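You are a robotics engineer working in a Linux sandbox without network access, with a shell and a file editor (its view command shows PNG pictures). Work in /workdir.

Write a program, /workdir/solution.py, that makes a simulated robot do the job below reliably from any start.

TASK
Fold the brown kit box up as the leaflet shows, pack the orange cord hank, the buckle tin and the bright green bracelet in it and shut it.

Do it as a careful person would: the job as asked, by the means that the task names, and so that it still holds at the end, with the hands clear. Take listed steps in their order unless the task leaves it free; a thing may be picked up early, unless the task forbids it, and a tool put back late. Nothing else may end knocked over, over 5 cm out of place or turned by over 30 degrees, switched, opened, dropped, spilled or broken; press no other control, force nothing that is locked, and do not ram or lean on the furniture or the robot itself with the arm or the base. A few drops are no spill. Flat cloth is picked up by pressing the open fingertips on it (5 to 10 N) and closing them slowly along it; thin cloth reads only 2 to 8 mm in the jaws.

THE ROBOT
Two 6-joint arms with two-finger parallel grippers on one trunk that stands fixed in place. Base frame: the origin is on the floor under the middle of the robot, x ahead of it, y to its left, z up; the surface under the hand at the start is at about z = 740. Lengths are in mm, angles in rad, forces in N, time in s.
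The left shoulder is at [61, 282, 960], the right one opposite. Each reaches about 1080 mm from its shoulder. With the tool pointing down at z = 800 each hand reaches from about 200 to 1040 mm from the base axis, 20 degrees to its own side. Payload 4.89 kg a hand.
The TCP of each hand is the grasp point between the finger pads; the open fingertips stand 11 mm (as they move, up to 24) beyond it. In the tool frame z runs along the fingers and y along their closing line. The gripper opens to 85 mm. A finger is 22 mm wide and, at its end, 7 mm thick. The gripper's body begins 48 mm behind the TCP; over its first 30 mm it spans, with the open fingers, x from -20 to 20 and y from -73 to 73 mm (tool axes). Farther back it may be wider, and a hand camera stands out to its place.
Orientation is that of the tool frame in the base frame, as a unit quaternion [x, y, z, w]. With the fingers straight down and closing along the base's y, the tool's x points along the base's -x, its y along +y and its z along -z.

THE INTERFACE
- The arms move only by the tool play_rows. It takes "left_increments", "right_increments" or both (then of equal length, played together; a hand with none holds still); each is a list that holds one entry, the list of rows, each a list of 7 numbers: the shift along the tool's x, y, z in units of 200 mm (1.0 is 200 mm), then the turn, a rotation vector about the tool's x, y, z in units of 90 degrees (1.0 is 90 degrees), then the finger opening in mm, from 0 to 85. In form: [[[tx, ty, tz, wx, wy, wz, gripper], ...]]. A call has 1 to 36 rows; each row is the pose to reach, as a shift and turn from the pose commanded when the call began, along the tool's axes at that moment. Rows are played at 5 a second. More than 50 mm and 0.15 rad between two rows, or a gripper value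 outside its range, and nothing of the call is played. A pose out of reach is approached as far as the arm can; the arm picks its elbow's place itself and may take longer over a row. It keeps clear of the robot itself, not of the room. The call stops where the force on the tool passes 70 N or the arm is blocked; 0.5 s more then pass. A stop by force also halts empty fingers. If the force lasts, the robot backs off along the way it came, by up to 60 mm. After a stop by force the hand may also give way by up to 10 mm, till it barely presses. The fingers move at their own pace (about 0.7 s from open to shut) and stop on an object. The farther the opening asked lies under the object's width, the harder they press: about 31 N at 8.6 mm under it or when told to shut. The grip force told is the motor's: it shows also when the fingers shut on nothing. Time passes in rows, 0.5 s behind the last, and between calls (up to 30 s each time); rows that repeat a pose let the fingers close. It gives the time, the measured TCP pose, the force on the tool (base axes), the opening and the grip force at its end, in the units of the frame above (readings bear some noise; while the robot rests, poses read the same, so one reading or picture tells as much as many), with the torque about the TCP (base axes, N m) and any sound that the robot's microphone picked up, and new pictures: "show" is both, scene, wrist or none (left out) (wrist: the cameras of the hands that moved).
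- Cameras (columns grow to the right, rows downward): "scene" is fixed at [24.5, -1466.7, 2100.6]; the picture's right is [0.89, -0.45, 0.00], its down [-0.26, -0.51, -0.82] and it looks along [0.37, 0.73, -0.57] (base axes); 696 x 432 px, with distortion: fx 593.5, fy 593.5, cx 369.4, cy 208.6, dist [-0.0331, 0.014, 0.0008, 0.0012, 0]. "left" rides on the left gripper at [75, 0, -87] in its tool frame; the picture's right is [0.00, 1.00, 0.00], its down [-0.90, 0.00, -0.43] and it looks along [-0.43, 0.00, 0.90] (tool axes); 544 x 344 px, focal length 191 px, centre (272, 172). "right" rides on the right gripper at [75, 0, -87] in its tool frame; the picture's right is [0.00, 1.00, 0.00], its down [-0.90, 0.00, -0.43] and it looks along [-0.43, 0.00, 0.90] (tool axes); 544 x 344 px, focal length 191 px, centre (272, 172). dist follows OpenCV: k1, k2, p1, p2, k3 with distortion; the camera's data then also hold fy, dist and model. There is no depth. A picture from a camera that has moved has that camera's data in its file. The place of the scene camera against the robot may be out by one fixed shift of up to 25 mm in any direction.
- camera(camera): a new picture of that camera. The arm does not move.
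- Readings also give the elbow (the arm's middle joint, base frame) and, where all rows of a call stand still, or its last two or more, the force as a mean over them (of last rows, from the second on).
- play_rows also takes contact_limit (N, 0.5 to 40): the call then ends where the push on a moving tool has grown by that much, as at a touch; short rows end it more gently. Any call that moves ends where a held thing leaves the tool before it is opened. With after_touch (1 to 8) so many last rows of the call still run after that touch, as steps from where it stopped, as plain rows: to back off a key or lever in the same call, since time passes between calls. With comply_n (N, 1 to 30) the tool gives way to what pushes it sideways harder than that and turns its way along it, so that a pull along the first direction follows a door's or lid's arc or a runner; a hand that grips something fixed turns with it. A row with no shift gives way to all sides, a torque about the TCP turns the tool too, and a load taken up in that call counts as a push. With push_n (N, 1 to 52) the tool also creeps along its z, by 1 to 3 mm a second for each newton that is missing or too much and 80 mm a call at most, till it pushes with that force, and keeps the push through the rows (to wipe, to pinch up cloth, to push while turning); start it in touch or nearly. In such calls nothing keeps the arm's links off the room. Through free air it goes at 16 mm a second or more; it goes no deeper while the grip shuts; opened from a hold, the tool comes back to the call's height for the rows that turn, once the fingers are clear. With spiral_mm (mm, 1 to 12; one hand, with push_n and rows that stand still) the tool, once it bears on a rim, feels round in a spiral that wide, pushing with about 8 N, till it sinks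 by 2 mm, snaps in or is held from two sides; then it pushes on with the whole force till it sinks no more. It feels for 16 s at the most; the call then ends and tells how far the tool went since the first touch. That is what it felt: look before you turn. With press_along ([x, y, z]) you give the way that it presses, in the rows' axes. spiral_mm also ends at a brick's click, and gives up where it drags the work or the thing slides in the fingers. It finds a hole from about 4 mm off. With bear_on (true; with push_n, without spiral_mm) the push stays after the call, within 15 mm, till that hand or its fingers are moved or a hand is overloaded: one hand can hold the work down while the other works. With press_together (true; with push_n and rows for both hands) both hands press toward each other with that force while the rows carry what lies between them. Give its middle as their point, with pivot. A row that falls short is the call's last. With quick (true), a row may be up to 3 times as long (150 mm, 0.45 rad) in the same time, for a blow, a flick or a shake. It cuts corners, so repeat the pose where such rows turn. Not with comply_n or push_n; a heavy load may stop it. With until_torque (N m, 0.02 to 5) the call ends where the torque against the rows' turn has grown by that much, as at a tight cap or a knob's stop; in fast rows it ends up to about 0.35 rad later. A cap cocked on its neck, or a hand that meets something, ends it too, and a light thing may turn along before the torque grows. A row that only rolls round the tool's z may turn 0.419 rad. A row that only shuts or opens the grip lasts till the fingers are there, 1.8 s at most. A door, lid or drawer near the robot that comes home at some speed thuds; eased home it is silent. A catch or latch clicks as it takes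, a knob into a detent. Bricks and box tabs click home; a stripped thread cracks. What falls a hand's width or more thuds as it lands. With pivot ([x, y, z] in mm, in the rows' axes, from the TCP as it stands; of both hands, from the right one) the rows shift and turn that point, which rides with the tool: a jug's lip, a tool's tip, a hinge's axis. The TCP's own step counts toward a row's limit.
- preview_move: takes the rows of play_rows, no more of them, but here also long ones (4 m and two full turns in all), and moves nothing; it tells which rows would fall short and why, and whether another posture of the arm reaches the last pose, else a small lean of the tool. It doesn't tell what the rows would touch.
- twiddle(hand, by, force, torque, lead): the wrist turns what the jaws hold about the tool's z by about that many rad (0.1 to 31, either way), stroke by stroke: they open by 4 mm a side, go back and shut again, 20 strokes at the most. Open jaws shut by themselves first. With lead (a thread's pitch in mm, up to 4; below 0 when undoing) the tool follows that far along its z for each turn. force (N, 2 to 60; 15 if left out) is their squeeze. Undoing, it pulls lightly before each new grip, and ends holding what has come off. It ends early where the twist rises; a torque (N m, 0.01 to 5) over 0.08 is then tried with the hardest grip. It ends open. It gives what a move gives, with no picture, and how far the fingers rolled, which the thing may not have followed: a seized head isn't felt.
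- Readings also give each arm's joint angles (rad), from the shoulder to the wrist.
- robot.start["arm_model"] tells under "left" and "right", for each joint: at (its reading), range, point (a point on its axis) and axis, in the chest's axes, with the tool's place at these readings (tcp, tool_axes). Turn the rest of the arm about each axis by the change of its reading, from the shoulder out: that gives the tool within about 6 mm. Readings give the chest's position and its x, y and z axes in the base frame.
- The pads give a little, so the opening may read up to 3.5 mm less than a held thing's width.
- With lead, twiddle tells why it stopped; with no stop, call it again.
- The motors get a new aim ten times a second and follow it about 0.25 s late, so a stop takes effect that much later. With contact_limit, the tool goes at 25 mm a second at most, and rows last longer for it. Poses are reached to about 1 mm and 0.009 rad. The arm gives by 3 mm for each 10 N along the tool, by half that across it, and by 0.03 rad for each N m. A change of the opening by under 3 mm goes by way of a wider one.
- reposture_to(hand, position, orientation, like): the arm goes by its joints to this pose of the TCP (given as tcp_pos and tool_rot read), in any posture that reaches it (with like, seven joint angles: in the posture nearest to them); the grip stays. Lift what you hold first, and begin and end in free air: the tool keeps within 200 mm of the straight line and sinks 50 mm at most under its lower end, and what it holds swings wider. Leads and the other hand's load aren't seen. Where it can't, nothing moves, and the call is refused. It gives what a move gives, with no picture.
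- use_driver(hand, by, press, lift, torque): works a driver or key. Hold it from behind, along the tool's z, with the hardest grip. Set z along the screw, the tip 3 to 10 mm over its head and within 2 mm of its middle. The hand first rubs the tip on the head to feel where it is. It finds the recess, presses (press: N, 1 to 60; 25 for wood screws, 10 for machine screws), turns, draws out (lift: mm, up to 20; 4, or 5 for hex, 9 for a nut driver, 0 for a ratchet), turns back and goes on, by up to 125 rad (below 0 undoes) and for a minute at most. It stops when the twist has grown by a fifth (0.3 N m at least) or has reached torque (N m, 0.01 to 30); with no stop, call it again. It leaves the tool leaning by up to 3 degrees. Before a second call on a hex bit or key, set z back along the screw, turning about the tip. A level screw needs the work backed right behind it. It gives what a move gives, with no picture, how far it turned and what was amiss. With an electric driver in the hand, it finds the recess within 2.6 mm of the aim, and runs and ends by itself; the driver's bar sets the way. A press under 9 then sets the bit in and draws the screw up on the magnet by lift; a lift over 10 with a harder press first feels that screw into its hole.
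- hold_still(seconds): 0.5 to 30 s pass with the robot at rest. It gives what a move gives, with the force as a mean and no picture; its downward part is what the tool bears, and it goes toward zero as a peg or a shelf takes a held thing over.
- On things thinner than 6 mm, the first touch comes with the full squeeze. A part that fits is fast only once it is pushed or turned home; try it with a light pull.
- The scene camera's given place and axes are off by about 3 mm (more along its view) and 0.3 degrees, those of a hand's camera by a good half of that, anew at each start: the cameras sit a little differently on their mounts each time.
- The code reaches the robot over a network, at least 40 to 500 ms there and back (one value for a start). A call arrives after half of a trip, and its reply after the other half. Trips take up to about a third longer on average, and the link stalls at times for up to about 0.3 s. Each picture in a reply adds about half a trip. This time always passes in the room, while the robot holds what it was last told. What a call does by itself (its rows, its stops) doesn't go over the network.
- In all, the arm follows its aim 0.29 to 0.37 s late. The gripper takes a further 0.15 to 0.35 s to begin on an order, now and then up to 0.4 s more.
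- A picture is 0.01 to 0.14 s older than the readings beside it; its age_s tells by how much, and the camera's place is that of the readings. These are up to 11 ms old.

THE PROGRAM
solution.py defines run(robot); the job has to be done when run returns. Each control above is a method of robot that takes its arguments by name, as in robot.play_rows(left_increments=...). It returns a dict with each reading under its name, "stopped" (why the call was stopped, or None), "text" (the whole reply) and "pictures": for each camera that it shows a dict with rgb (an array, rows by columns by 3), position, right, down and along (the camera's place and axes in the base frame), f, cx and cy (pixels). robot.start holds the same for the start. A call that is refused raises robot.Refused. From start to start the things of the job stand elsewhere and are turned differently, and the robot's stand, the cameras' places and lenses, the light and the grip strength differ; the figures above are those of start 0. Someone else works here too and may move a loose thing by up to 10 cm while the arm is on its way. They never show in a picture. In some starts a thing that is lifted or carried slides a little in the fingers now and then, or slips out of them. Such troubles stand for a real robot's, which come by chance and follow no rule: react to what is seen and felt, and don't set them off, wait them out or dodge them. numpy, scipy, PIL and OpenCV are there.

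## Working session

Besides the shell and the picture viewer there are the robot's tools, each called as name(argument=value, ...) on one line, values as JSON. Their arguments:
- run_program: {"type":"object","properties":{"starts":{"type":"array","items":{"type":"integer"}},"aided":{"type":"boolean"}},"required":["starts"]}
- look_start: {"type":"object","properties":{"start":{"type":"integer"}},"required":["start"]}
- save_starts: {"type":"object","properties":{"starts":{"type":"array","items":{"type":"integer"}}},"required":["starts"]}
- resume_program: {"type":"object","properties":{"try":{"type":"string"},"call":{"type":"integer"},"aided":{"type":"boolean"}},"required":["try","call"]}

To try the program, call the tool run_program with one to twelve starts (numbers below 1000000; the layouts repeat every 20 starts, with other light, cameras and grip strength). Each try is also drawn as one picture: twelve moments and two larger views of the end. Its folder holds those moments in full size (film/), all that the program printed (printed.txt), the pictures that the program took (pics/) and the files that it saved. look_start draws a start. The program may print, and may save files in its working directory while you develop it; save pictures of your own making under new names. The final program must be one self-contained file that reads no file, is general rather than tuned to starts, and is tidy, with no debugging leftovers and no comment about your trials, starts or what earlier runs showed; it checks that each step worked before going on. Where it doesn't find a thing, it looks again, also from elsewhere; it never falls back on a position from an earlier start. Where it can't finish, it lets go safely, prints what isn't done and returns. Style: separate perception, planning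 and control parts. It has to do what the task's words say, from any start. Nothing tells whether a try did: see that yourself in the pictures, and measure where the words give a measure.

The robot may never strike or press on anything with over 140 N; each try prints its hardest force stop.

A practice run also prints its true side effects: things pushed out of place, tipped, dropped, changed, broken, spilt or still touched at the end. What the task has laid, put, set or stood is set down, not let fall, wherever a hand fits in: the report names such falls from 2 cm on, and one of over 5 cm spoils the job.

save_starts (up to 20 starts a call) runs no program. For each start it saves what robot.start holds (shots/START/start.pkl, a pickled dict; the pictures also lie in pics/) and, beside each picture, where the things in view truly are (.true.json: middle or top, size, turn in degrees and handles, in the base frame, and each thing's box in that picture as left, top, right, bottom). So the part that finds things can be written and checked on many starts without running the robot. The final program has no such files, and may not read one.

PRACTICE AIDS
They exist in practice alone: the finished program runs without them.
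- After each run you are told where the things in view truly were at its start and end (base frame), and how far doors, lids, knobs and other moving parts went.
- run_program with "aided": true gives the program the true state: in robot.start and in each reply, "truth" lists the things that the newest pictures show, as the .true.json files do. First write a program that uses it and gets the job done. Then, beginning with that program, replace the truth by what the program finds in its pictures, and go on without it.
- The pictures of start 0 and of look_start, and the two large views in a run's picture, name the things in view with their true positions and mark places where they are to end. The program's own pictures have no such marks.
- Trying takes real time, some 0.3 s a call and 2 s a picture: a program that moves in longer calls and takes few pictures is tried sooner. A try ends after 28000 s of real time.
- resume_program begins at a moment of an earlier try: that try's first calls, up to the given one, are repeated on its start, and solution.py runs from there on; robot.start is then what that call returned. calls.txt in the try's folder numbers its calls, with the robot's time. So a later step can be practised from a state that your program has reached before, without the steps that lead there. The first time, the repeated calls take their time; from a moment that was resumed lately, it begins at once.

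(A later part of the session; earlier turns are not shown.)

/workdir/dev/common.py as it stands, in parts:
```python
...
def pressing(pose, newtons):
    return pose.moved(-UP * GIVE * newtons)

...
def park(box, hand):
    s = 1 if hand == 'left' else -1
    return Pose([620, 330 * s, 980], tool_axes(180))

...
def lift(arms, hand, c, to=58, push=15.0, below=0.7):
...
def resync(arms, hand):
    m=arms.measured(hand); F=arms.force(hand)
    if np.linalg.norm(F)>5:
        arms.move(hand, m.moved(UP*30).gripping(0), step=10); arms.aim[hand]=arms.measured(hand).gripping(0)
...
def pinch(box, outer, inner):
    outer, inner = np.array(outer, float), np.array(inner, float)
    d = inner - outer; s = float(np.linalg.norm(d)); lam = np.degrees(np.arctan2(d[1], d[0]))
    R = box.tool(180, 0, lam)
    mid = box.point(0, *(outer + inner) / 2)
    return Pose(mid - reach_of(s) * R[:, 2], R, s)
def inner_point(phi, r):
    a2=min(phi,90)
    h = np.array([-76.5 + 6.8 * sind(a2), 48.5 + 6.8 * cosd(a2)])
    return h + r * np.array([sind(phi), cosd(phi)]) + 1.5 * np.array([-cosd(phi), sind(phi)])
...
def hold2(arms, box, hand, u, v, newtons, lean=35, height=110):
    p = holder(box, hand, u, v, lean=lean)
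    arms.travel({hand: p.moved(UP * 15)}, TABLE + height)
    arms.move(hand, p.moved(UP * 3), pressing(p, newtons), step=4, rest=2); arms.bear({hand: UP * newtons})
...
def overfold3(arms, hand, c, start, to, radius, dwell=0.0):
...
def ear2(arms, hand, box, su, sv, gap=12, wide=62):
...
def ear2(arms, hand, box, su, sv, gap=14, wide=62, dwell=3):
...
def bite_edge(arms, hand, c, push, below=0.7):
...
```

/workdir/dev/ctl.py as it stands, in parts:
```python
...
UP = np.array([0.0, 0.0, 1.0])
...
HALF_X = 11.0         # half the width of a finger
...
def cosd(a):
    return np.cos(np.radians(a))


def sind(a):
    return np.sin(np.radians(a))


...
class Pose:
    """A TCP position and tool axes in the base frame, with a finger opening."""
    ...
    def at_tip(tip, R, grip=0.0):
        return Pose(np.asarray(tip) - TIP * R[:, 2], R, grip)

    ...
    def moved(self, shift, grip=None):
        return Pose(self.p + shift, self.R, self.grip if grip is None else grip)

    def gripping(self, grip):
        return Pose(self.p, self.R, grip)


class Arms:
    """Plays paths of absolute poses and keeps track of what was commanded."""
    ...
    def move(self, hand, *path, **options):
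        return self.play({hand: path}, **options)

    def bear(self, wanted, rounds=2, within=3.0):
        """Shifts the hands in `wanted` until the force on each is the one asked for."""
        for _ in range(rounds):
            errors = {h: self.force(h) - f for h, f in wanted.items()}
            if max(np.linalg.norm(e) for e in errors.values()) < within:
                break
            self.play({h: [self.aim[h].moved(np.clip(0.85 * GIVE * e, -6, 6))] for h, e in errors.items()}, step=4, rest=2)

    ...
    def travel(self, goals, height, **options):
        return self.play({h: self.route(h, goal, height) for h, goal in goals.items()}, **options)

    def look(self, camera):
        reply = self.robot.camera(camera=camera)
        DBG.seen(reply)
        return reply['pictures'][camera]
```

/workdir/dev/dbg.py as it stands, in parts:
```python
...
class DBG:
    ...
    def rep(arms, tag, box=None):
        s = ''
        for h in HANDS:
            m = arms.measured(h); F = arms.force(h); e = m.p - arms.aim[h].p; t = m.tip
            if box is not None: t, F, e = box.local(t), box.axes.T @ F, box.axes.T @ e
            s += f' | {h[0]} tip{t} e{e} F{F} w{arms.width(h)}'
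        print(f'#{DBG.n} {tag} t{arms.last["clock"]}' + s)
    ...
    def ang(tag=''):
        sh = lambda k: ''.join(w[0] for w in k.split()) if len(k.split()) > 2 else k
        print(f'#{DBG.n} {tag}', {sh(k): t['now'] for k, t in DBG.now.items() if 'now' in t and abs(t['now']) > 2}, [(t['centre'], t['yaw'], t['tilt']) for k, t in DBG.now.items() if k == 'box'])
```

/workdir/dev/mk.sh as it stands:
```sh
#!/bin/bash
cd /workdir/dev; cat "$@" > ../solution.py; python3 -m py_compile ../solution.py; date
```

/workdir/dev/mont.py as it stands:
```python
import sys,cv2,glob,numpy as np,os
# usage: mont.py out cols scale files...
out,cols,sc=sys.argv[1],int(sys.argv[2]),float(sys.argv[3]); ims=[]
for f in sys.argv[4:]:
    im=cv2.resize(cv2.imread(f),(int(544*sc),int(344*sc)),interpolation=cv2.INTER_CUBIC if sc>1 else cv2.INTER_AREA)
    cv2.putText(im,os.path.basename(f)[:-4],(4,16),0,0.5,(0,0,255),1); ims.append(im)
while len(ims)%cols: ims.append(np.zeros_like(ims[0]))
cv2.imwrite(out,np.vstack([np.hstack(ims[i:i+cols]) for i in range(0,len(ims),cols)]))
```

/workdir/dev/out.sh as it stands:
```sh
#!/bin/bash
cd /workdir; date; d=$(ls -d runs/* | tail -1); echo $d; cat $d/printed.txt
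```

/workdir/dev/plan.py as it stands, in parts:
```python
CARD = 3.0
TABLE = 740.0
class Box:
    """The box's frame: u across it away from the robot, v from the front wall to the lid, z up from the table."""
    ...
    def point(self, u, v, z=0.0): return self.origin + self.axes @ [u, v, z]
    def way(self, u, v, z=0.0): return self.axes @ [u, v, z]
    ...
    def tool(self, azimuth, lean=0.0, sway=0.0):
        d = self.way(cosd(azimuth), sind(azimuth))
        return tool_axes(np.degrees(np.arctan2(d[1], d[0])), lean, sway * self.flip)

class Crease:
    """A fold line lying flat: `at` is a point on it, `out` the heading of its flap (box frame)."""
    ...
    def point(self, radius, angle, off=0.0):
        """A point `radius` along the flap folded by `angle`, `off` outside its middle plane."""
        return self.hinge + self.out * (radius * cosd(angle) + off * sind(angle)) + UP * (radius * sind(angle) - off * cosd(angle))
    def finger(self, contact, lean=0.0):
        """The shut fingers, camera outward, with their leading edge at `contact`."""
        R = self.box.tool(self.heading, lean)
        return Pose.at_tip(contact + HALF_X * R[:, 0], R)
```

```bash
cd /workdir; dev/out.sh | cut -c1-300 | head -45
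```

```text
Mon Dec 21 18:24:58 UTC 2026
runs/014_start4
#10 over t102.3 | l tip[65.7 40.5 19. ] e[2.5 2.3 6.6] F[ 4.2  5.6 12.5] w0.0 | r tip[  1.1 -20.1   8.6] e[ 3.6 -0.6 18. ] F[-0.6  1.1 38. ] w0.1
#11  {'rbe': -63.2, 'right side': 156.0, 'rfe': -63.2, 'left side': 84.4, 'lfe': -31.5, 'lbe': -31.6} [([679.0, -1.0, 741.0], 0.0, 0)]
#12 free {'right side': 92.5, 'left side': 84.4, 'rbe': -33.3, 'rfe': -33.3, 'lfe': -31.5, 'lbe': -31.6} [([679.0, -1.0, 741.0], 0.0, 0)]
#16 over t123.1 | l tip[-66.6  40.2  19.1] e[-2.   0.3  1.1] F[-6.5  2.3  4.6] w0.0 | r tip[  1.2 -20.2   8.6] e[ 3.7 -0.7 18. ] F[-0.3  0.7 37.7] w0.1
#17  {'lbe': -55.8, 'left side': 153.3, 'right side': 92.5, 'lfe': -55.9, 'rbe': -33.3} [([679.0, -1.0, 741.0], 0.0, 0)]
#18 free {'right side': 92.5, 'left side': 89.7, 'lbe': -31.7, 'lfe': -31.6, 'rbe': -33.3} [([679.0, -1.0, 741.0], 0.0, 0)]
#20 ear t142.6 | l tip[47.9 90.5 19.8] e[-0.3  0.7 -1. ] F[-0.2  1.  -0.2] w0.0 | r tip[  1.4 -20.3   8.6] e[ 3.9 -0.8 18. ] F[ 0.2  0.8 39.1] w0.1
#20  {'rbe': 83.4, 'right side': 90.9, 'left side': 89.7, 'lfe': -31.6, 'lbe': -31.6} [([679.0, -1.0, 741.0], 0.0, 0)]
   >> 22  [] stopped in row 22 (left hand): the held thing left the tool; the commanded pose is now the measured one
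#23 squeezed t154.4 | l tip[79.8 47.2 27.8] e[-0.7 -0.9  1.6] F[-0.6  0.9  0.2] w15.0 | r tip[  1.4 -20.3   8.5] e[ 4.1 -0.7 18. ] F[-1.9 -2.7 40.2] w0.1
#23  {'rbe': 162.4, 'right side': 89.4, 'left side': 89.6, 'rfe': -33.2, 'lfe': -31.6, 'lbe': -31.6} [([679.0, -1.0, 741.0], 0.0, 0)]
#24 free {'right side': 89.6, 'left side': 89.6, 'rbe': 92.7, 'rfe': -33.2, 'lfe': -31.6, 'lbe': -31.6} [([679.0, -1.0, 741.0], 0.0, 0)]
#26 ear t164.9 | l tip[-49.2  89.1  21.4] e[-0.9 -0.7  0.6] F[0.2 0.7 0.1] w0.0 | r tip[  1.4 -20.3   8.5] e[ 4.  -0.7 18. ] F[-0.6 -2.  39.6] w0.1
#26  {'lbe': 85.4, 'right side': 89.6, 'left side': 89.1, 'rbe': 92.7, 'lfe': -31.6} [([679.0, -1.0, 741.0], 0.0, 0)]
#28 squeezed t173.9 | l tip[-81.3  47.3  26.3] e[-0.9 -0.8  0.1] F[-1.1  0.9  0.2] w12.7 | r tip[  1.4 -20.2   8.5] e[ 4.  -0.6 18. ] F[-0.1 -2.4 39.9] w0.1
#28  {'lbe': 165.8, 'left side': 92.5, 'right side': 89.6, 'rbe': 92.7, 'lfe': -31.6} [([679.0, -1.0, 741.0], 0.0, 0)]
#29 free {'right side': 89.6, 'left side': 90.0, 'lbe': 94.9, 'rfe': -33.2, 'rbe': 92.7, 'lfe': -31.6} [([679.0, -1.0, 741.0], 0.0, 0)]
[678.  -1. 740.]
#36 ear t203.2 | l tip[ 2.  41.   8.3] e[ 2.2 -0.5 13.3] F[ 0.2  0.5 28.8] w0.0 | r tip[ 48.9 -89.3  20.3] e[ 0.6  0.5 -0.5] F[-0.  -0.6 -0.7] w0.1
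#36  {'rfe': 85.3, 'rbe': 92.7, 'lbe': 94.8, 'right side': 89.9, 'left side': 90.0, 'lfe': -31.5} [([678.0, -1.0, 741.0], 0.0, 0)]
#38 squeezed t212.2 | l tip[ 1.7 40.9  8.4] e[ 2.  -0.5 13.3] F[-0.5 -1.1 28.9] w0.0 | r tip[ 80.5 -47.3  25.2] e[ 0.1  0.7 -1. ] F[-0.1  0.1 -0.4] w14.3
#38  {'rfe': 163.3, 'right side': 89.3, 'rbe': 92.7, 'lbe': 94.8, 'left side': 89.9} [([678.0, -1.0, 741.0], 0.0, 0)]
#39 free {'rbe': 92.7, 'lbe': 94.8, 'rfe': 93.6, 'right side': 89.6, 'left side': 89.9} [([678.0, -1.0, 741.0], 0.0, 0)]
#41 ear t222.5 | l tip[ 1.8 40.9  8.4] e[ 2.1 -0.5 13.3] F[-1.5 -1.1 29.1] w0.0 | r tip[-47.8 -89.8  19.4] e[ 0.6  0.1 -1.4] F[ 1.2 -0.6 -0.3] w0.0
#41  {'lfe': 84.7, 'rbe': 92.7, 'lbe': 94.8, 'left side': 89.7, 'right side': 89.6, 'rfe': 93.5} [([678.0, -1.0, 741.0], 0.0, 0)]
#43 squeezed t231.4 | l tip[ 2.3 41.2  8.4] e[ 2.5 -0.4 13.3] F[ 0.5 -0.5 28.4] w0.0 | r tip[-79.9 -48.1  24.9] e[ 0.7 -0.1 -1.3] F[-0.5  0.9 -0.1] w13.8
#43  {'lfe': 163.3, 'left side': 91.5, 'rbe': 92.7, 'lbe': 94.8, 'right side': 89.6, 'rfe': 93.5} [([678.0, -1.0, 741.0], 0.0, 0)]
#44 free {'rbe': 92.7, 'lbe': 94.8, 'lfe': 93.8, 'right side': 89.6, 'left side': 90.4, 'rfe': 93.5} [([678.0, -1.0, 741.0], 0.0, 0)]
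#45  {'rbe': 92.7, 'lbe': 94.8, 'lfe': 93.8, 'right side': 89.6, 'left side': 90.4, 'rfe': 93.5} [([678.0, -1.0, 741.0], 0.0, 0)]
#48 bite 4.0 t240.6 | l tip[ 2.2 41.4  8.4] e[ 2.4 -0.2 13.4] F[ 0.7  1.2 28.5] w0.0 | r tip[   0.4 -185.8   -0.1] e[ 0.5 -3.5  0.6] F[ -0.9 -12.    4.9] w0.1
#49 lifted t244.7 | l tip[ 2.2 41.8  8.3] e[ 2.4  0.2 13.3] F[ 0.8  0.9 28.4] w0.0 | r tip[  0.6 -92.9  79.4] e[ 0.7  0.1 -0.6] F[-0.7 -1.8  1.9] w0.1
#50  {'inner wall': 12.4, 'rbe': 92.7, 'lbe': 94.8, 'wall top': 62.8, 'front wall': 48.3, 'rfe': 93.5, 'lfe': 93.8, 'right side': 89.6, 'left side': 90.4} [([678.0, 0.0, 741.0], 0.0, 0)]
#51 free t246.8 | l tip[ 2.2 41.8  8.3] e[ 2.4  0.2 13.3] F[ 0.   0.8 29.8] w0.0 | r tip[   1.1 -195.8   80.2] e[1.2 0.2 0.2] F[-0.3 -0.3  0.3] w0.1
#52  {'rbe': 92.7, 'lbe': 94.8, 'right side': 89.6, 'left side': 90.4, 'wall top': 30.5, 'front wall': 20.7, 'rfe': 93.5, 'lfe': 93.8} [([678.0, 0.0, 741.0], 0.0, 0)]
#54 up t254.1 | l tip[ 2.2 41.8  8.3] e[ 2.4  0.2 13.3] F[ 0.8  0.4 28.5] w0.0 | r tip[  0.3 -98.4  55.4] e[ 0.3 -0.5 -1.6] F[-0.3 -2.6 -0.3] w52.1
#55  {'inner wall': 6.7, 'wall top': 52.0, 'front wall': 62.0, 'rbe': 92.7, 'lbe': 94.8, 'rfe': 93.5, 'lfe': 93.8, 'right side': 89.6, 'left side': 90.4} [([678.0, 0.0, 741.0], 0.0, 0)]
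#56 60 t256.4 | l tip[ 2.2 41.8  8.3] e[ 2.4  0.2 13.3] F[ 1.2  1.2 28.2] w0.0 | r tip[  0.6 -63.1  46.8] e[ 0.6 -0.2  0.6] F[-0.4 -0.7  2.9] w52.9
#57  {'wall top': 58.8, 'inner wall': 7.9, 'front wall': 85.4, 'rbe': 92.7, 'lbe': 94.8, 'rfe': 93.5, 'lfe': 93.8, 'right side': 89.6, 'left side': 90.4} [([678.0, 0.0, 741.0], 0.0, 0)]
#58 phi 90 t259.4 | l tip[ 2.2 41.8  8.3] e[ 2.4  0.2 13.3] F[ 0.8  0.8 28.6] w0.0 | r tip[ -0.  -56.7  34.7] e[-0.1  0.6  0.4] F[-0.1 -0.1  2.5] w50.0
#59  {'wall top': 83.6, 'inner wall': 10.5, 'front wall': 85.5, 'rbe': 92.7, 'lbe': 94.8, 'lfe': 93.8, 'rfe': 93.5, 'right side': 89.6, 'left side': 90.4} [([678.0, 0.0, 741.0], 0.0, 0)]
   >> 60  [] stopped in row 5 (right hand): the held thing left the tool; the commanded pose is now the measured one
#61 phi 120 t262.6 | l tip[ 2.1 41.8  8.4] e[ 2.4  0.3 13.3] F[ 0.2 -1.7 31.3] w0.0 | r tip[  0.7 -59.4  27.1] e[ 0.6 -0.4  2.1] F[ 0.2 -0.5  5.3] w41.6
#62  {'wall top': 97.1, 'inner wall': 17.6, 'front wall': 87.7, 'rbe': 92.6, 'rfe': 92.7, 'lfe': 92.8, 'lbe': 94.8, 'right side': 91.6, 'left side': 91.7} [([678.0, 0.0, 741.0], 0.0, 0)]
```

```bash
cd /workdir; tail -22 runs/014_start4/calls.txt | tr '\n' ';'; python3 dev/mont.py tmp/a.png 3 1 $(ls runs/014_start4/pics/*left.png | tail -9)
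```

```text
81 246.9 s camera;82 250.9 s play_rows;83 254.1 s play_rows;84 254.3 s camera;85 256.4 s play_rows;86 256.6 s camera;87 259.4 s play_rows;88 259.6 s camera;89 261.4 s play_rows;90 262.6 s play_rows;91 262.8 s camera;92 264.8 s play_rows;93 266.5 s play_rows;94 266.6 s camera;95 268.4 s play_rows;96 268.6 s camera;97 270.3 s play_rows;98 270.5 s camera;99 273.5 s play_rows;100 273.7 s camera;101 275.0 s play_rows;102 275.2 s camera;
```

View /workdir/tmp/a.png

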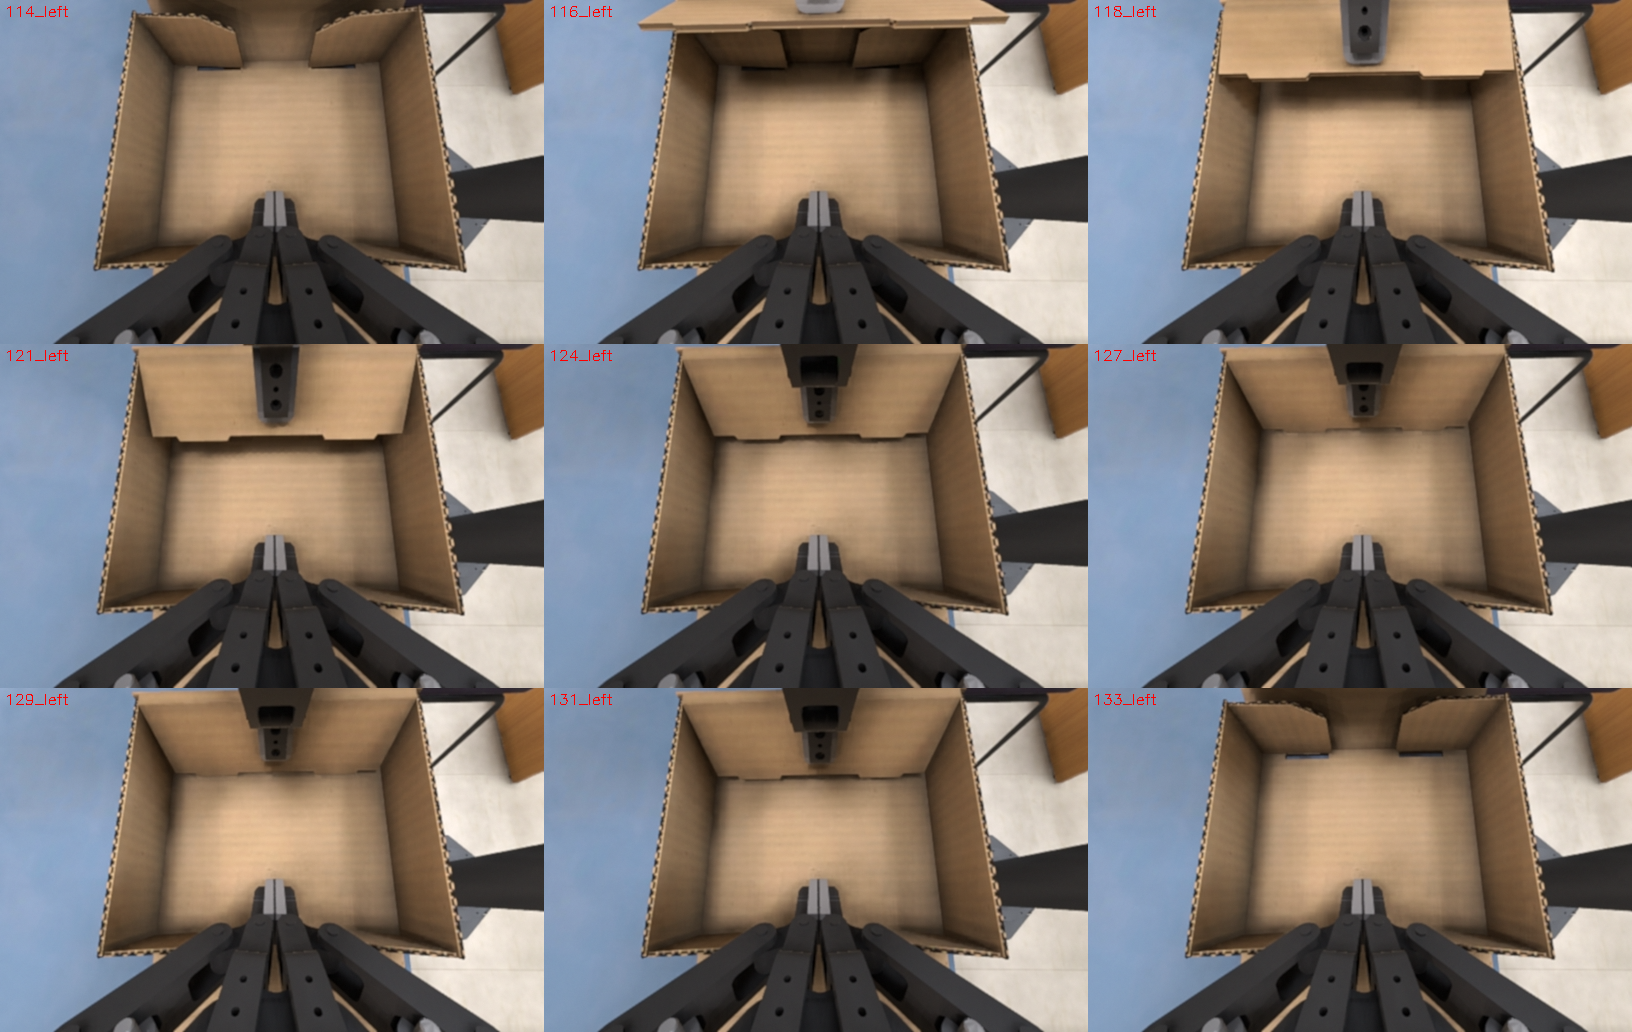

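```bash
cd /workdir; cat >> dev/common.py <<'EOF'
def roll_in(arms, box):
    F,L=box.front,box.back
    def see(tag):
        DBG.rep(arms,tag,box); arms.look(L); DBG.ang()
    up=np.array([-45,62.5]); lo=np.array([-82,27.])
    arms.travel({F:pinch(box,lo+[-110,-12],up+[-110,-12])},TABLE+100)
    path=[pinch(box,lo+d,up+d) for d in ([-50,-10],[-20,-4],[0,0])]
    arms.move(F,*path,step=10,insist=True)
    path=[pinch(box,[v,z],inner_point(phi,r)) for phi,r,z,v in ((90,32,24,-80),(120,33,20,-79),(150,33,16,-79))]
    arms.move(F,*path,step=4,turn=0.06,rest=2,insist=True); see('150')
    for s,z in ((22,15),(16,18),(10,21),(0,24)):
        arms.move(F,pinch(box,[-78-max(0,10-s)*0,z],[-78+max(s,10),z]).gripping(s),step=1.5,rest=1,insist=True); see('s%d'%s)
    arms.move(F,arms.aim[F].moved(-UP*6),step=1.5,rest=1,insist=True); see('down')
    arms.move(F,arms.aim[F].gripping(30),rest=3,insist=True); see('open')
    arms.move(F,arms.aim[F].moved(UP*80),insist=True); see('off')
EOF
cat > dev/e11.py <<'EOF'
def run(robot):
    arms = Arms(robot); box = Box([678,-0.7], 90.2, TABLE); F,L=box.front,box.back
    resync(arms,L); hold2(arms, box, L, 0, 50, 30, height=40)
    roll_in(arms, box)
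EOF
dev/mk.sh ctl.py dbg.py plan.py common.py e11.py
```

```text
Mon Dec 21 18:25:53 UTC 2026
```

resume_program(try="014_start4", call=102, aided=true)

```text
start 4: the program ran to its end; ended at 304 s after 22 calls; force stops 2, the hardest at 84 N; side effects: kit box is still touched; picture: runs/015_start4/film.png
truly, at the start (base frame, mm): brown kit box middle [810.0, -25.0, 741.0], turned 7.0 degrees; orange cord hank middle [893.0, 331.0, 750.0], turned -47.0 degrees; brown kit box inside top [809.0, -24.0, 743.0], turned 7.0 degrees; buckle tin middle [967.0, -237.0, 749.0], turned -52.0 degrees; bright green bracelet middle [784.0, -339.0, 749.0], turned -34.0 degrees; brown kit box left lid wing middle [686.0, 159.0, 741.0], turned to 0.0 degrees (shut 90.0, open 0.0); brown kit box left back ear middle [688.0, 60.0, 741.0], turned to 0.0 degrees (shut 90.0, open 0.0); brown kit box left side middle [700.0, -39.0, 741.0], turned to 0.0 degrees (shut 90.0, open 0.0); brown kit box lid middle [785.0, 168.0, 741.0], turned to 0.0 degrees (shut 90.0, open 0.0); brown kit box lid flap middle [774.0, 258.0, 741.0], turned to 0.0 degrees (shut 90.0, open 0.0); brown kit box back wall middle [797.0, 74.0, 741.0], turned to -0.0 degrees (shut 90.0, open 0.0); brown kit box left front ear middle [713.0, -141.0, 741.0], turned to -0.0 degrees (shut 90.0, open 0.0)
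truly, at the end (base frame, mm): brown kit box middle [682.0, 0.0, 741.0], turned 0.0 degrees; orange cord hank middle [893.0, 331.0, 750.0], turned -47.0 degrees; brown kit box inside top [682.0, 2.0, 743.0], turned 0.0 degrees; buckle tin middle [967.0, -237.0, 749.0], turned -52.0 degrees; bright green bracelet middle [784.0, -339.0, 749.0], turned -34.0 degrees; brown kit box back wall middle [682.0, 100.0, 741.0], turned to 0.2 degrees (shut 90.0, open 0.0); brown kit box left back ear middle [622.0, 71.0, 765.0], turned to 93.7 degrees (shut 90.0, open 0.0); brown kit box right back ear middle [741.0, 72.0, 764.0], turned to 93.2 degrees (shut 90.0, open 0.0); brown kit box left side middle [596.0, 0.0, 765.0], turned to 90.2 degrees (shut 90.0, open 0.0); brown kit box right side middle [768.0, 1.0, 765.0], turned to 91.7 degrees (shut 90.0, open 0.0); brown kit box left front ear middle [616.0, -95.0, 765.0], turned to 41.7 degrees (shut 90.0, open 0.0); brown kit box right front ear middle [749.0, -95.0, 764.0], turned to 40.7 degrees (shut 90.0, open 0.0); brown kit box front wall middle [683.0, -100.0, 742.0], turned to 0.1 degrees (shut 90.0, open 0.0); brown kit box wall top middle [683.0, -127.0, 742.0], turned to 0.7 degrees (shut 90.0, open 0.0); brown kit box lid middle [681.0, 195.0, 742.0], turned to -0.1 degrees (shut 90.0, open 0.0); brown kit box inner wall middle [683.0, -153.0, 742.0], turned to -0.0 degrees (shut 90.0, open 0.0)
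truly, parts that move: brown kit box left lid wing turns from 90 (shut) to 0 (open) degrees: 0 at the start, 0 to 0.4 on the way, 0.3 at the end; brown kit box left back ear turns from 90 (shut) to 0 (open) degrees: 0 at the start, -55.6 to 163.7 on the way, 93.7 at the end; brown kit box left side turns from 90 (shut) to 0 (open) degrees: 0 at the start, 0 to 153.3 on the way, 90.2 at the end; brown kit box lid turns from 90 (shut) to 0 (open) degrees: 0 at the start, -0.4 to 0 on the way, -0.1 at the end; brown kit box lid flap turns from 90 (shut) to 0 (open) degrees: 0 at the start, 0 to 0 on the way, 0 at the end; brown kit box back wall turns from 90 (shut) to 0 (open) degrees: -0 at the start, -0 to 0.4 on the way, 0.2 at the end; brown kit box left front ear turns from 90 (shut) to 0 (open) degrees: -0 at the start, -55.7 to 82 on the way, 41.7 at the end; brown kit box front wall turns from 90 (shut) to 0 (open) degrees: 0 at the start, 0 to 0.1 on the way, 0.1 at the end
#7 150 t289.0 | l tip[ 0.3 41.3  8.5] e[ 2.8  0.2 13.6] F[-1.1 -1.  28.3] w0.0 | r tip[ -0.1 -65.7  19.7] e[-0.1 -0.3  1.7] F[-0.1  0.  -0. ] w27.7
#8  {'lbe': 93.7, 'rbe': 93.2, 'lfe': 41.7, 'rfe': 40.7, 'left side': 90.2, 'right side': 91.7} [([682.0, 0.0, 741.0], 0.0, 0)]
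#9 s22 t291.6 | l tip[ 0.3 41.3  8.5] e[ 2.8  0.2 13.6] F[ 0.3 -0.6 28. ] w0.0 | r tip[ -0.4 -66.9  16.4] e[-0.4  0.2  1.4] F[-0.3 -0.4 -0.1] w21.8
#10  {'lbe': 93.7, 'rbe': 93.2, 'lfe': 41.7, 'rfe': 40.7, 'left side': 90.2, 'right side': 91.7} [([682.0, 0.0, 741.0], 0.0, 0)]
#11 s16 t294.1 | l tip[ 0.3 41.3  8.5] e[ 2.8  0.2 13.6] F[-0.2 -0.8 28.4] w0.0 | r tip[ -0.3 -70.6  19.6] e[-0.3 -0.5  1.4] F[-0.3  0.6  0.1] w15.5
#12  {'lbe': 93.7, 'rbe': 93.2, 'lfe': 41.7, 'rfe': 40.7, 'left side': 90.2, 'right side': 91.7} [([682.0, 0.0, 741.0], 0.0, 0)]
#13 s10 t296.1 | l tip[ 0.4 41.4  8.5] e[ 2.9  0.3 13.6] F[-0.7 -1.3 29.8] w0.0 | r tip[ -0.6 -73.   22.7] e[-0.7  0.1  1.4] F[0.  1.5 0. ] w9.1
#14  {'lbe': 93.7, 'rbe': 93.2, 'lfe': 41.7, 'rfe': 40.7, 'left side': 90.2, 'right side': 91.7} [([682.0, 0.0, 741.0], 0.0, 0)]
#15 s0 t297.8 | l tip[ 0.4 41.4  8.5] e[ 2.9  0.3 13.6] F[-0.5 -1.3 29. ] w0.0 | r tip[ -0.4 -73.7  26. ] e[-0.5 -0.6  1.7] F[ 0.1 -0.6 -0.4] w0.0
#16  {'lbe': 93.7, 'rbe': 93.2, 'lfe': 41.7, 'rfe': 40.7, 'left side': 90.2, 'right side': 91.7} [([682.0, 0.0, 741.0], 0.0, 0)]
#17 down t299.9 | l tip[ 0.4 41.4  8.5] e[ 2.9  0.3 13.6] F[-0.5  0.4 28. ] w0.0 | r tip[ -0.4 -73.3  19.4] e[-0.5 -0.2  1.1] F[-0.  -0.2  0.5] w0.0
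#18  {'lbe': 93.7, 'rbe': 93.2, 'lfe': 41.7, 'rfe': 40.7, 'left side': 90.2, 'right side': 91.7} [([682.0, 0.0, 741.0], 0.0, 0)]
#19 open t302.4 | l tip[ 0.4 41.4  8.5] e[ 2.9  0.3 13.6] F[-0.8 -0.7 28.6] w0.0 | r tip[  0.1 -73.   19.4] e[0.  0.1 1.1] F[-0.1 -0.1  0.1] w30.0
#20  {'lbe': 93.7, 'rbe': 93.2, 'lfe': 41.7, 'rfe': 40.7, 'left side': 90.2, 'right side': 91.7} [([682.0, 0.0, 741.0], 0.0, 0)]
#21 off t304.1 | l tip[ 0.4 41.4  8.5] e[ 2.9  0.3 13.6] F[-0.3 -1.  28.3] w0.0 | r tip[  0.3 -73.3 100.4] e[ 0.2 -0.2  2.1] F[-0.4  0.2  0. ] w30.0
#22  {'lbe': 93.7, 'rbe': 93.2, 'left side': 90.2, 'right side': 91.7, 'lfe': 41.7, 'rfe': 40.7} [([682.0, 0.0, 741.0], 0.0, 0)]
```

```bash
cd /workdir; dev/out.sh | cut -c1-300 | head -45
```

```text
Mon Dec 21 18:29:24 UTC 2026
runs/015_start4
#7 150 t289.0 | l tip[ 0.3 41.3  8.5] e[ 2.8  0.2 13.6] F[-1.1 -1.  28.3] w0.0 | r tip[ -0.1 -65.7  19.7] e[-0.1 -0.3  1.7] F[-0.1  0.  -0. ] w27.7
#8  {'lbe': 93.7, 'rbe': 93.2, 'lfe': 41.7, 'rfe': 40.7, 'left side': 90.2, 'right side': 91.7} [([682.0, 0.0, 741.0], 0.0, 0)]
#9 s22 t291.6 | l tip[ 0.3 41.3  8.5] e[ 2.8  0.2 13.6] F[ 0.3 -0.6 28. ] w0.0 | r tip[ -0.4 -66.9  16.4] e[-0.4  0.2  1.4] F[-0.3 -0.4 -0.1] w21.8
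#10  {'lbe': 93.7, 'rbe': 93.2, 'lfe': 41.7, 'rfe': 40.7, 'left side': 90.2, 'right side': 91.7} [([682.0, 0.0, 741.0], 0.0, 0)]
#11 s16 t294.1 | l tip[ 0.3 41.3  8.5] e[ 2.8  0.2 13.6] F[-0.2 -0.8 28.4] w0.0 | r tip[ -0.3 -70.6  19.6] e[-0.3 -0.5  1.4] F[-0.3  0.6  0.1] w15.5
#12  {'lbe': 93.7, 'rbe': 93.2, 'lfe': 41.7, 'rfe': 40.7, 'left side': 90.2, 'right side': 91.7} [([682.0, 0.0, 741.0], 0.0, 0)]
#13 s10 t296.1 | l tip[ 0.4 41.4  8.5] e[ 2.9  0.3 13.6] F[-0.7 -1.3 29.8] w0.0 | r tip[ -0.6 -73.   22.7] e[-0.7  0.1  1.4] F[0.  1.5 0. ] w9.1
#14  {'lbe': 93.7, 'rbe': 93.2, 'lfe': 41.7, 'rfe': 40.7, 'left side': 90.2, 'right side': 91.7} [([682.0, 0.0, 741.0], 0.0, 0)]
#15 s0 t297.8 | l tip[ 0.4 41.4  8.5] e[ 2.9  0.3 13.6] F[-0.5 -1.3 29. ] w0.0 | r tip[ -0.4 -73.7  26. ] e[-0.5 -0.6  1.7] F[ 0.1 -0.6 -0.4] w0.0
#16  {'lbe': 93.7, 'rbe': 93.2, 'lfe': 41.7, 'rfe': 40.7, 'left side': 90.2, 'right side': 91.7} [([682.0, 0.0, 741.0], 0.0, 0)]
#17 down t299.9 | l tip[ 0.4 41.4  8.5] e[ 2.9  0.3 13.6] F[-0.5  0.4 28. ] w0.0 | r tip[ -0.4 -73.3  19.4] e[-0.5 -0.2  1.1] F[-0.  -0.2  0.5] w0.0
#18  {'lbe': 93.7, 'rbe': 93.2, 'lfe': 41.7, 'rfe': 40.7, 'left side': 90.2, 'right side': 91.7} [([682.0, 0.0, 741.0], 0.0, 0)]
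#19 open t302.4 | l tip[ 0.4 41.4  8.5] e[ 2.9  0.3 13.6] F[-0.8 -0.7 28.6] w0.0 | r tip[  0.1 -73.   19.4] e[0.  0.1 1.1] F[-0.1 -0.1  0.1] w30.0
#20  {'lbe': 93.7, 'rbe': 93.2, 'lfe': 41.7, 'rfe': 40.7, 'left side': 90.2, 'right side': 91.7} [([682.0, 0.0, 741.0], 0.0, 0)]
#21 off t304.1 | l tip[ 0.4 41.4  8.5] e[ 2.9  0.3 13.6] F[-0.3 -1.  28.3] w0.0 | r tip[  0.3 -73.3 100.4] e[ 0.2 -0.2  2.1] F[-0.4  0.2  0. ] w30.0
#22  {'lbe': 93.7, 'rbe': 93.2, 'left side': 90.2, 'right side': 91.7, 'lfe': 41.7, 'rfe': 40.7} [([682.0, 0.0, 741.0], 0.0, 0)]
```

```bash
cd /workdir; cat >> dev/common.py <<'EOF'
def front_lift(arms, box):
    F,L=box.front,box.back
    c = Crease(box, (0, -76.5), 270, 98.5)
    bite = bite_edge(arms, F, c, 10)
    path=[c.finger(c.point(c.length - bite, a, CARD / 2) - UP * 0.7) for a in np.linspace(0, 55, 9)[1:]]
    path+=[c.finger(box.point(0,v,z)) for v,z in ((-110,80),(-78,78))]
    arms.move(F,*path,step=12,rest=5); DBG.rep(arms,'lifted',box); arms.look(L); DBG.ang()
    arms.move(F,c.finger(box.point(0,-185,80)),step=25)

def close_lid(arms, box):
    F,L=box.front,box.back
    def see(tag):
        DBG.rep(arms,tag,box); arms.look(F); DBG.ang()
    R=box.tool(90,-35)
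    p=Pose.at_tip(box.point(0,-75,50)+HALF_X*R[:,0],R)
    arms.travel({F:p.moved(UP*15)},TABLE+110)
    arms.move(F,p.moved(UP*3),pressing(p,20),step=4,rest=2); arms.bear({F:UP*20}); see('hold')
    c=Crease(box,(0,76.5),90,191.6)
    bite=bite_edge(arms,L,c,7)
    arms.move(L,*[c.finger(c.point(c.length-bite,a,CARD/2)-UP*0.7) for a in np.linspace(0,65,12)[1:]],step=15,show='wrist'); see('lift65')
    arms.move(L,c.finger(box.point(0,110,172)),c.finger(box.point(0,70,170)),step=15,rest=5,show='wrist'); see('upright')
    def arc(al,r=122): return c.finger(box.point(0,76.5-r*cosd(al)+1.5*sind(al),48.7+r*sind(al)+1.5*cosd(al)))
    for al in (60,40,30,20,12,6,0):
        st=arms.move(L,arc(al),step=10,contact_limit=10,rest=2); see('lid %d'%al)
        if st: break
    arms.move(L,arms.aim[L].moved(-UP*3),step=2,rest=20); see('press')
    arms.move(L,arms.aim[L].moved(UP*10),arms.aim[L].moved(UP*100),step=10,rest=2); see('off')
    arms.move(F,arms.aim[F].moved(UP*40+box.way(0,-30)),arms.aim[F].moved(UP*120+box.way(0,-120)),step=15,rest=10); see('free')
EOF
cat > dev/e11.py <<'EOF'
def run(robot):
    arms = Arms(robot); box = Box([682,-0.3], 90.4, TABLE); F,L=box.front,box.back
    resync(arms,L); hold2(arms, box, L, 0, 50, 30, height=40)
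    for su in (1, -1): ear2(arms, F, box, su, -1)
    front_lift(arms, box)
    roll_in(arms, box)
    if DBG.now['front wall']['now']<80: return
    arms.travel({L: park(box, L)}, TABLE + 130)
    hold2(arms, box, F, 0, 155, 40, lean=33, height=130)
    for su in (-1, 1):
        lift(arms, L, Crease(box, (su * 82, 205), 90 - 90 * su, 39), below=3 if su<0 else 0.7)
        overfold3(arms, L, Crease(box, (su * 82, 220), 90 - 90 * su, 39), 28, 157, 30, 6)
    c=Crease(box,(0,266.6),90,39.4)
    lift(arms,L,c); overfold3(arms,L,c,28,167,30,6)
    arms.travel({L: park(box, L)}, TABLE + 130)
    close_lid(arms,box)
EOF
dev/mk.sh ctl.py dbg.py plan.py common.py e11.py
```

```text
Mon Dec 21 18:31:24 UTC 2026
```

resume_program(try="014_start4", call=102, aided=true)

```text
start 4: the program ran to its end; ended at 361 s after 40 calls; force stops 0; side effects: kit box is still touched; picture: runs/016_start4/film.png
truly, at the start (base frame, mm): brown kit box middle [810.0, -25.0, 741.0], turned 7.0 degrees; orange cord hank middle [893.0, 331.0, 750.0], turned -47.0 degrees; brown kit box inside top [809.0, -24.0, 743.0], turned 7.0 degrees; buckle tin middle [967.0, -237.0, 749.0], turned -52.0 degrees; bright green bracelet middle [784.0, -339.0, 749.0], turned -34.0 degrees; brown kit box left lid wing middle [686.0, 159.0, 741.0], turned to 0.0 degrees (shut 90.0, open 0.0); brown kit box left back ear middle [688.0, 60.0, 741.0], turned to 0.0 degrees (shut 90.0, open 0.0); brown kit box left side middle [700.0, -39.0, 741.0], turned to 0.0 degrees (shut 90.0, open 0.0); brown kit box lid middle [785.0, 168.0, 741.0], turned to 0.0 degrees (shut 90.0, open 0.0); brown kit box lid flap middle [774.0, 258.0, 741.0], turned to 0.0 degrees (shut 90.0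, open 0.0); brown kit box back wall middle [797.0, 74.0, 741.0], turned to -0.0 degrees (shut 90.0, open 0.0); brown kit box left front ear middle [713.0, -141.0, 741.0], turned to -0.0 degrees (shut 90.0, open 0.0)
truly, at the end (base frame, mm): brown kit box middle [682.0, 0.0, 741.0], turned 0.0 degrees; orange cord hank middle [893.0, 331.0, 750.0], turned -47.0 degrees; brown kit box inside top [682.0, 2.0, 743.0], turned 0.0 degrees; buckle tin middle [967.0, -237.0, 749.0], turned -52.0 degrees; bright green bracelet middle [784.0, -339.0, 749.0], turned -34.0 degrees; brown kit box back wall middle [682.0, 100.0, 741.0], turned to 0.2 degrees (shut 90.0, open 0.0); brown kit box left back ear middle [622.0, 71.0, 765.0], turned to 93.7 degrees (shut 90.0, open 0.0); brown kit box right back ear middle [741.0, 72.0, 764.0], turned to 93.2 degrees (shut 90.0, open 0.0); brown kit box left side middle [596.0, 0.0, 765.0], turned to 90.1 degrees (shut 90.0, open 0.0); brown kit box right side middle [768.0, 1.0, 765.0], turned to 91.6 degrees (shut 90.0, open 0.0); brown kit box lid middle [681.0, 195.0, 742.0], turned to -0.2 degrees (shut 90.0, open 0.0); brown kit box front wall middle [683.0, -100.0, 742.0], turned to 0.1 degrees (shut 90.0, open 0.0); brown kit box left front ear middle [616.0, -95.0, 765.0], turned to 41.6 degrees (shut 90.0, open 0.0); brown kit box right front ear middle [750.0, -95.0, 764.0], turned to 40.7 degrees (shut 90.0, open 0.0); brown kit box left lid wing middle [581.0, 198.0, 742.0], turned to 0.3 degrees (shut 90.0, open 0.0); brown kit box wall top middle [683.0, -127.0, 742.0], turned to 0.6 degrees (shut 90.0, open 0.0)
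truly, parts that move: brown kit box left lid wing turns from 90 (shut) to 0 (open) degrees: 0 at the start, 0 to 0.3 on the way, 0.3 at the end; brown kit box left back ear turns from 90 (shut) to 0 (open) degrees: 0 at the start, 0 to 93.8 on the way, 93.7 at the end; brown kit box left side turns from 90 (shut) to 0 (open) degrees: 0 at the start, 0 to 90.2 on the way, 90.1 at the end; brown kit box lid turns from 90 (shut) to 0 (open) degrees: 0 at the start, -0.2 to 0 on the way, -0.2 at the end; brown kit box lid flap turns from 90 (shut) to 0 (open) degrees: 0 at the start, 0 to 0 on the way, 0 at the end; brown kit box back wall turns from 90 (shut) to 0 (open) degrees: -0 at the start, -0 to 0.2 on the way, 0.2 at the end; brown kit box left front ear turns from 90 (shut) to 0 (open) degrees: -0 at the start, -0 to 41.7 on the way, 41.6 at the end; brown kit box right back ear turns from 90 (shut) to 0 (open) degrees: 93.2 at the start, 93.2 to 93.2 on the way, 93.2 at the end
 lifted t332.9 | l tip[-0.2 41.4  8.5] e[ 2.4  0.4 12.8] F[-0.4 -0.8 28.7] w0.0 | r tip[ -4.7 -84.1 141.9] e[-4.9  5.1 63.9] F[-0.1  0.2  0. ] w0.1
#21  {'lbe': 93.7, 'rbe': 93.2, 'left side': 90.1, 'right side': 91.6, 'lfe': 41.7, 'rfe': 40.7} [([682.0, 0.0, 741.0], 0.0, 0)]
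#25 150 t346.4 | l tip[-0.2 41.4  8.5] e[ 2.4  0.4 12.8] F[-0.5 -0.8 28.8] w0.0 | r tip[ -3.  -61.1  81.8] e[-3.4  4.4 63.9] F[ 0.  -0.1 -0.4] w27.7
#26  {'lbe': 93.7, 'rbe': 93.2, 'left side': 90.1, 'right side': 91.6, 'lfe': 41.7, 'rfe': 40.7} [([682.0, 0.0, 741.0], 0.0, 0)]
#27 s22 t348.3 | l tip[-0.2 41.4  8.5] e[ 2.4  0.4 12.8] F[-1.3 -0.3 29.1] w0.0 | r tip[ -3.4 -62.5  79.4] e[-3.6  4.6 64.4] F[-0.5  0.   0.1] w21.9
#28  {'lbe': 93.7, 'rbe': 93.2, 'left side': 90.1, 'right side': 91.6, 'lfe': 41.7, 'rfe': 40.7} [([682.0, 0.0, 741.0], 0.0, 0)]
#29 s16 t350.8 | l tip[-0.2 41.4  8.5] e[ 2.4  0.4 12.8] F[-0.6 -0.4 29. ] w0.0 | r tip[ -3.4 -66.   82.7] e[-3.8  4.1 64.5] F[-0.7  0.2 -0.9] w15.8
#30  {'lbe': 93.7, 'rbe': 93.2, 'left side': 90.1, 'right side': 91.6, 'lfe': 41.7, 'rfe': 40.7} [([682.0, 0.0, 741.0], 0.0, 0)]
#31 s10 t353.4 | l tip[-0.2 41.4  8.5] e[ 2.4  0.4 12.8] F[-0.9 -0.9 29.5] w0.0 | r tip[ -3.4 -68.7  85.5] e[-3.8  4.4 64.2] F[-0.5 -0.2  0. ] w10.0
#32  {'lbe': 93.7, 'rbe': 93.2, 'left side': 90.1, 'right side': 91.6, 'lfe': 41.7, 'rfe': 40.7} [([682.0, 0.0, 741.0], 0.0, 0)]
#33 s0 t355.1 | l tip[-0.2 41.5  8.5] e[ 2.4  0.5 12.8] F[-0.2 -0.6 29.3] w0.0 | r tip[ -3.2 -68.   88. ] e[-3.6  5.1 63.7] F[-0.7 -0.3  0.1] w0.3
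#34  {'lbe': 93.7, 'rbe': 93.2, 'left side': 90.1, 'right side': 91.6, 'lfe': 41.7, 'rfe': 40.7} [([682.0, 0.0, 741.0], 0.0, 0)]
#35 down t357.2 | l tip[-0.2 41.5  8.5] e[ 2.4  0.5 12.8] F[-1.  -1.  28.7] w0.0 | r tip[ -4.1 -68.7  82.4] e[-4.5  4.4 64.1] F[-0.3 -0.1 -0.1] w0.3
#36  {'lbe': 93.7, 'rbe': 93.2, 'left side': 90.1, 'right side': 91.6, 'lfe': 41.7, 'rfe': 40.7} [([682.0, 0.0, 741.0], 0.0, 0)]
#37 open t359.5 | l tip[-0.2 41.5  8.5] e[ 2.4  0.5 12.8] F[-0.1 -0.6 28.5] w0.0 | r tip[ -3.6 -68.5  82.5] e[-3.9  4.8 64.2] F[ 0.1  0.  -0.2] w29.9
#38  {'lbe': 93.7, 'rbe': 93.2, 'left side': 90.1, 'right side': 91.6, 'lfe': 41.6, 'rfe': 40.7} [([682.0, 0.0, 741.0], 0.0, 0)]
#39 off t361.0 | l tip[-0.1 41.5  8.5] e[ 2.5  0.5 12.8] F[ 0.2 -0.7 28.5] w0.0 | r tip[ -4.6 -68.1 163.7] e[-4.9  5.  65.4] F[ 0.5 -0.1 -0.7] w29.9
#40  {'lbe': 93.7, 'rbe': 93.2, 'left side': 90.1, 'right side': 91.6, 'lfe': 41.6, 'rfe': 40.7} [([682.0, 0.0, 741.0], 0.0, 0)]
```

```bash
cd /workdir; dev/out.sh | cut -c1-270 | head -100
```

```text
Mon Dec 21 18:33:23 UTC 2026
runs/016_start4
#6 ear t288.1 | l tip[-0.3 41.4  8.5] e[ 2.3  0.4 12.8] F[ 0.3  1.5 29.1] w0.0 | r tip[ 44.3 -86.7  86.3] e[-4.2  3.3 65.5] F[ 0.1  0.5 -0.2] w0.0
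#6  {'lbe': 93.7, 'rbe': 93.2, 'rfe': 40.7, 'left side': 90.2, 'right side': 91.7, 'lfe': 41.7} [([682.0, 0.0, 741.0], 0.0, 0)]
#8 squeezed t297.0 | l tip[-0.3 41.3  8.5] e[ 2.3  0.3 12.8] F[ 0.4  0.9 28.6] w0.0 | r tip[ 77.6 -46.   91.5] e[-3.2  2.2 65.3] F[-0.1 -0.   0. ] w13.7
#8  {'lbe': 93.7, 'rbe': 93.2, 'right side': 91.7, 'left side': 90.2, 'rfe': 40.7, 'lfe': 41.7} [([682.0, 0.0, 741.0], 0.0, 0)]
#9 free {'lbe': 93.7, 'rbe': 93.2, 'left side': 90.2, 'right side': 91.7, 'lfe': 41.7, 'rfe': 40.7} [([682.0, 0.0, 741.0], 0.0, 0)]
#11 ear t307.4 | l tip[-0.3 41.3  8.5] e[ 2.3  0.3 12.8] F[-0.3  1.2 28.5] w0.0 | r tip[-52.4 -84.   84.1] e[-4.4  6.  63.4] F[ 0.3  1.2 -0.6] w0.0
#11  {'lbe': 93.7, 'rbe': 93.2, 'lfe': 41.7, 'left side': 90.2, 'right side': 91.6, 'rfe': 40.7} [([682.0, 0.0, 741.0], 0.0, 0)]
#13 squeezed t316.4 | l tip[-0.2 41.3  8.5] e[ 2.4  0.3 12.8] F[-0.6 -0.8 28.7] w0.0 | r tip[-83.2 -40.8  89. ] e[-2.9  7.5 62.8] F[ 0.2 -0.   0.2] w14.0
#13  {'lbe': 93.7, 'rbe': 93.2, 'left side': 90.2, 'right side': 91.6, 'lfe': 41.7, 'rfe': 40.7} [([682.0, 0.0, 741.0], 0.0, 0)]
#14 free {'lbe': 93.7, 'rbe': 93.2, 'left side': 90.1, 'right side': 91.6, 'lfe': 41.7, 'rfe': 40.7} [([682.0, 0.0, 741.0], 0.0, 0)]
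#17 bite 4.0 t325.2 | l tip[-0.2 41.4  8.5] e[ 2.4  0.4 12.8] F[-0.5 -0.8 28.9] w0.0 | r tip[  -7.2 -178.1   64.1] e[-7.4  4.1 64.8] F[-0.  -0.   0.2] w0.1
#18 bite 7.0 t326.9 | l tip[-0.2 41.4  8.5] e[ 2.4  0.4 12.8] F[-0.7 -0.7 28.5] w0.0 | r tip[  -6.9 -175.2   64.8] e[-7.1  4.  65.5] F[-0.1 -0.1  0.2] w0.1
#19 bite 10.0 t328.5 | l tip[-0.2 41.4  8.5] e[ 2.4  0.4 12.8] F[-0.5 -0.7 28.9] w0.0 | r tip[  -6.5 -172.    64.1] e[-6.7  4.2 64.8] F[0.2 0.2 0.1] w0.1
#20 lifted t332.9 | l tip[-0.2 41.4  8.5] e[ 2.4  0.4 12.8] F[-0.4 -0.8 28.7] w0.0 | r tip[ -4.7 -84.1 141.9] e[-4.9  5.1 63.9] F[-0.1  0.2  0. ] w0.1
#21  {'lbe': 93.7, 'rbe': 93.2, 'left side': 90.1, 'right side': 91.6, 'lfe': 41.7, 'rfe': 40.7} [([682.0, 0.0, 741.0], 0.0, 0)]
#25 150 t346.4 | l tip[-0.2 41.4  8.5] e[ 2.4  0.4 12.8] F[-0.5 -0.8 28.8] w0.0 | r tip[ -3.  -61.1  81.8] e[-3.4  4.4 63.9] F[ 0.  -0.1 -0.4] w27.7
#26  {'lbe': 93.7, 'rbe': 93.2, 'left side': 90.1, 'right side': 91.6, 'lfe': 41.7, 'rfe': 40.7} [([682.0, 0.0, 741.0], 0.0, 0)]
#27 s22 t348.3 | l tip[-0.2 41.4  8.5] e[ 2.4  0.4 12.8] F[-1.3 -0.3 29.1] w0.0 | r tip[ -3.4 -62.5  79.4] e[-3.6  4.6 64.4] F[-0.5  0.   0.1] w21.9
#28  {'lbe': 93.7, 'rbe': 93.2, 'left side': 90.1, 'right side': 91.6, 'lfe': 41.7, 'rfe': 40.7} [([682.0, 0.0, 741.0], 0.0, 0)]
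#29 s16 t350.8 | l tip[-0.2 41.4  8.5] e[ 2.4  0.4 12.8] F[-0.6 -0.4 29. ] w0.0 | r tip[ -3.4 -66.   82.7] e[-3.8  4.1 64.5] F[-0.7  0.2 -0.9] w15.8
#30  {'lbe': 93.7, 'rbe': 93.2, 'left side': 90.1, 'right side': 91.6, 'lfe': 41.7, 'rfe': 40.7} [([682.0, 0.0, 741.0], 0.0, 0)]
#31 s10 t353.4 | l tip[-0.2 41.4  8.5] e[ 2.4  0.4 12.8] F[-0.9 -0.9 29.5] w0.0 | r tip[ -3.4 -68.7  85.5] e[-3.8  4.4 64.2] F[-0.5 -0.2  0. ] w10.0
#32  {'lbe': 93.7, 'rbe': 93.2, 'left side': 90.1, 'right side': 91.6, 'lfe': 41.7, 'rfe': 40.7} [([682.0, 0.0, 741.0], 0.0, 0)]
#33 s0 t355.1 | l tip[-0.2 41.5  8.5] e[ 2.4  0.5 12.8] F[-0.2 -0.6 29.3] w0.0 | r tip[ -3.2 -68.   88. ] e[-3.6  5.1 63.7] F[-0.7 -0.3  0.1] w0.3
#34  {'lbe': 93.7, 'rbe': 93.2, 'left side': 90.1, 'right side': 91.6, 'lfe': 41.7, 'rfe': 40.7} [([682.0, 0.0, 741.0], 0.0, 0)]
#35 down t357.2 | l tip[-0.2 41.5  8.5] e[ 2.4  0.5 12.8] F[-1.  -1.  28.7] w0.0 | r tip[ -4.1 -68.7  82.4] e[-4.5  4.4 64.1] F[-0.3 -0.1 -0.1] w0.3
#36  {'lbe': 93.7, 'rbe': 93.2, 'left side': 90.1, 'right side': 91.6, 'lfe': 41.7, 'rfe': 40.7} [([682.0, 0.0, 741.0], 0.0, 0)]
#37 open t359.5 | l tip[-0.2 41.5  8.5] e[ 2.4  0.5 12.8] F[-0.1 -0.6 28.5] w0.0 | r tip[ -3.6 -68.5  82.5] e[-3.9  4.8 64.2] F[ 0.1  0.  -0.2] w29.9
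#38  {'lbe': 93.7, 'rbe': 93.2, 'left side': 90.1, 'right side': 91.6, 'lfe': 41.6, 'rfe': 40.7} [([682.0, 0.0, 741.0], 0.0, 0)]
#39 off t361.0 | l tip[-0.1 41.5  8.5] e[ 2.5  0.5 12.8] F[ 0.2 -0.7 28.5] w0.0 | r tip[ -4.6 -68.1 163.7] e[-4.9  5.  65.4] F[ 0.5 -0.1 -0.7] w29.9
#40  {'lbe': 93.7, 'rbe': 93.2, 'left side': 90.1, 'right side': 91.6, 'lfe': 41.6, 'rfe': 40.7} [([682.0, 0.0, 741.0], 0.0, 0)]
```

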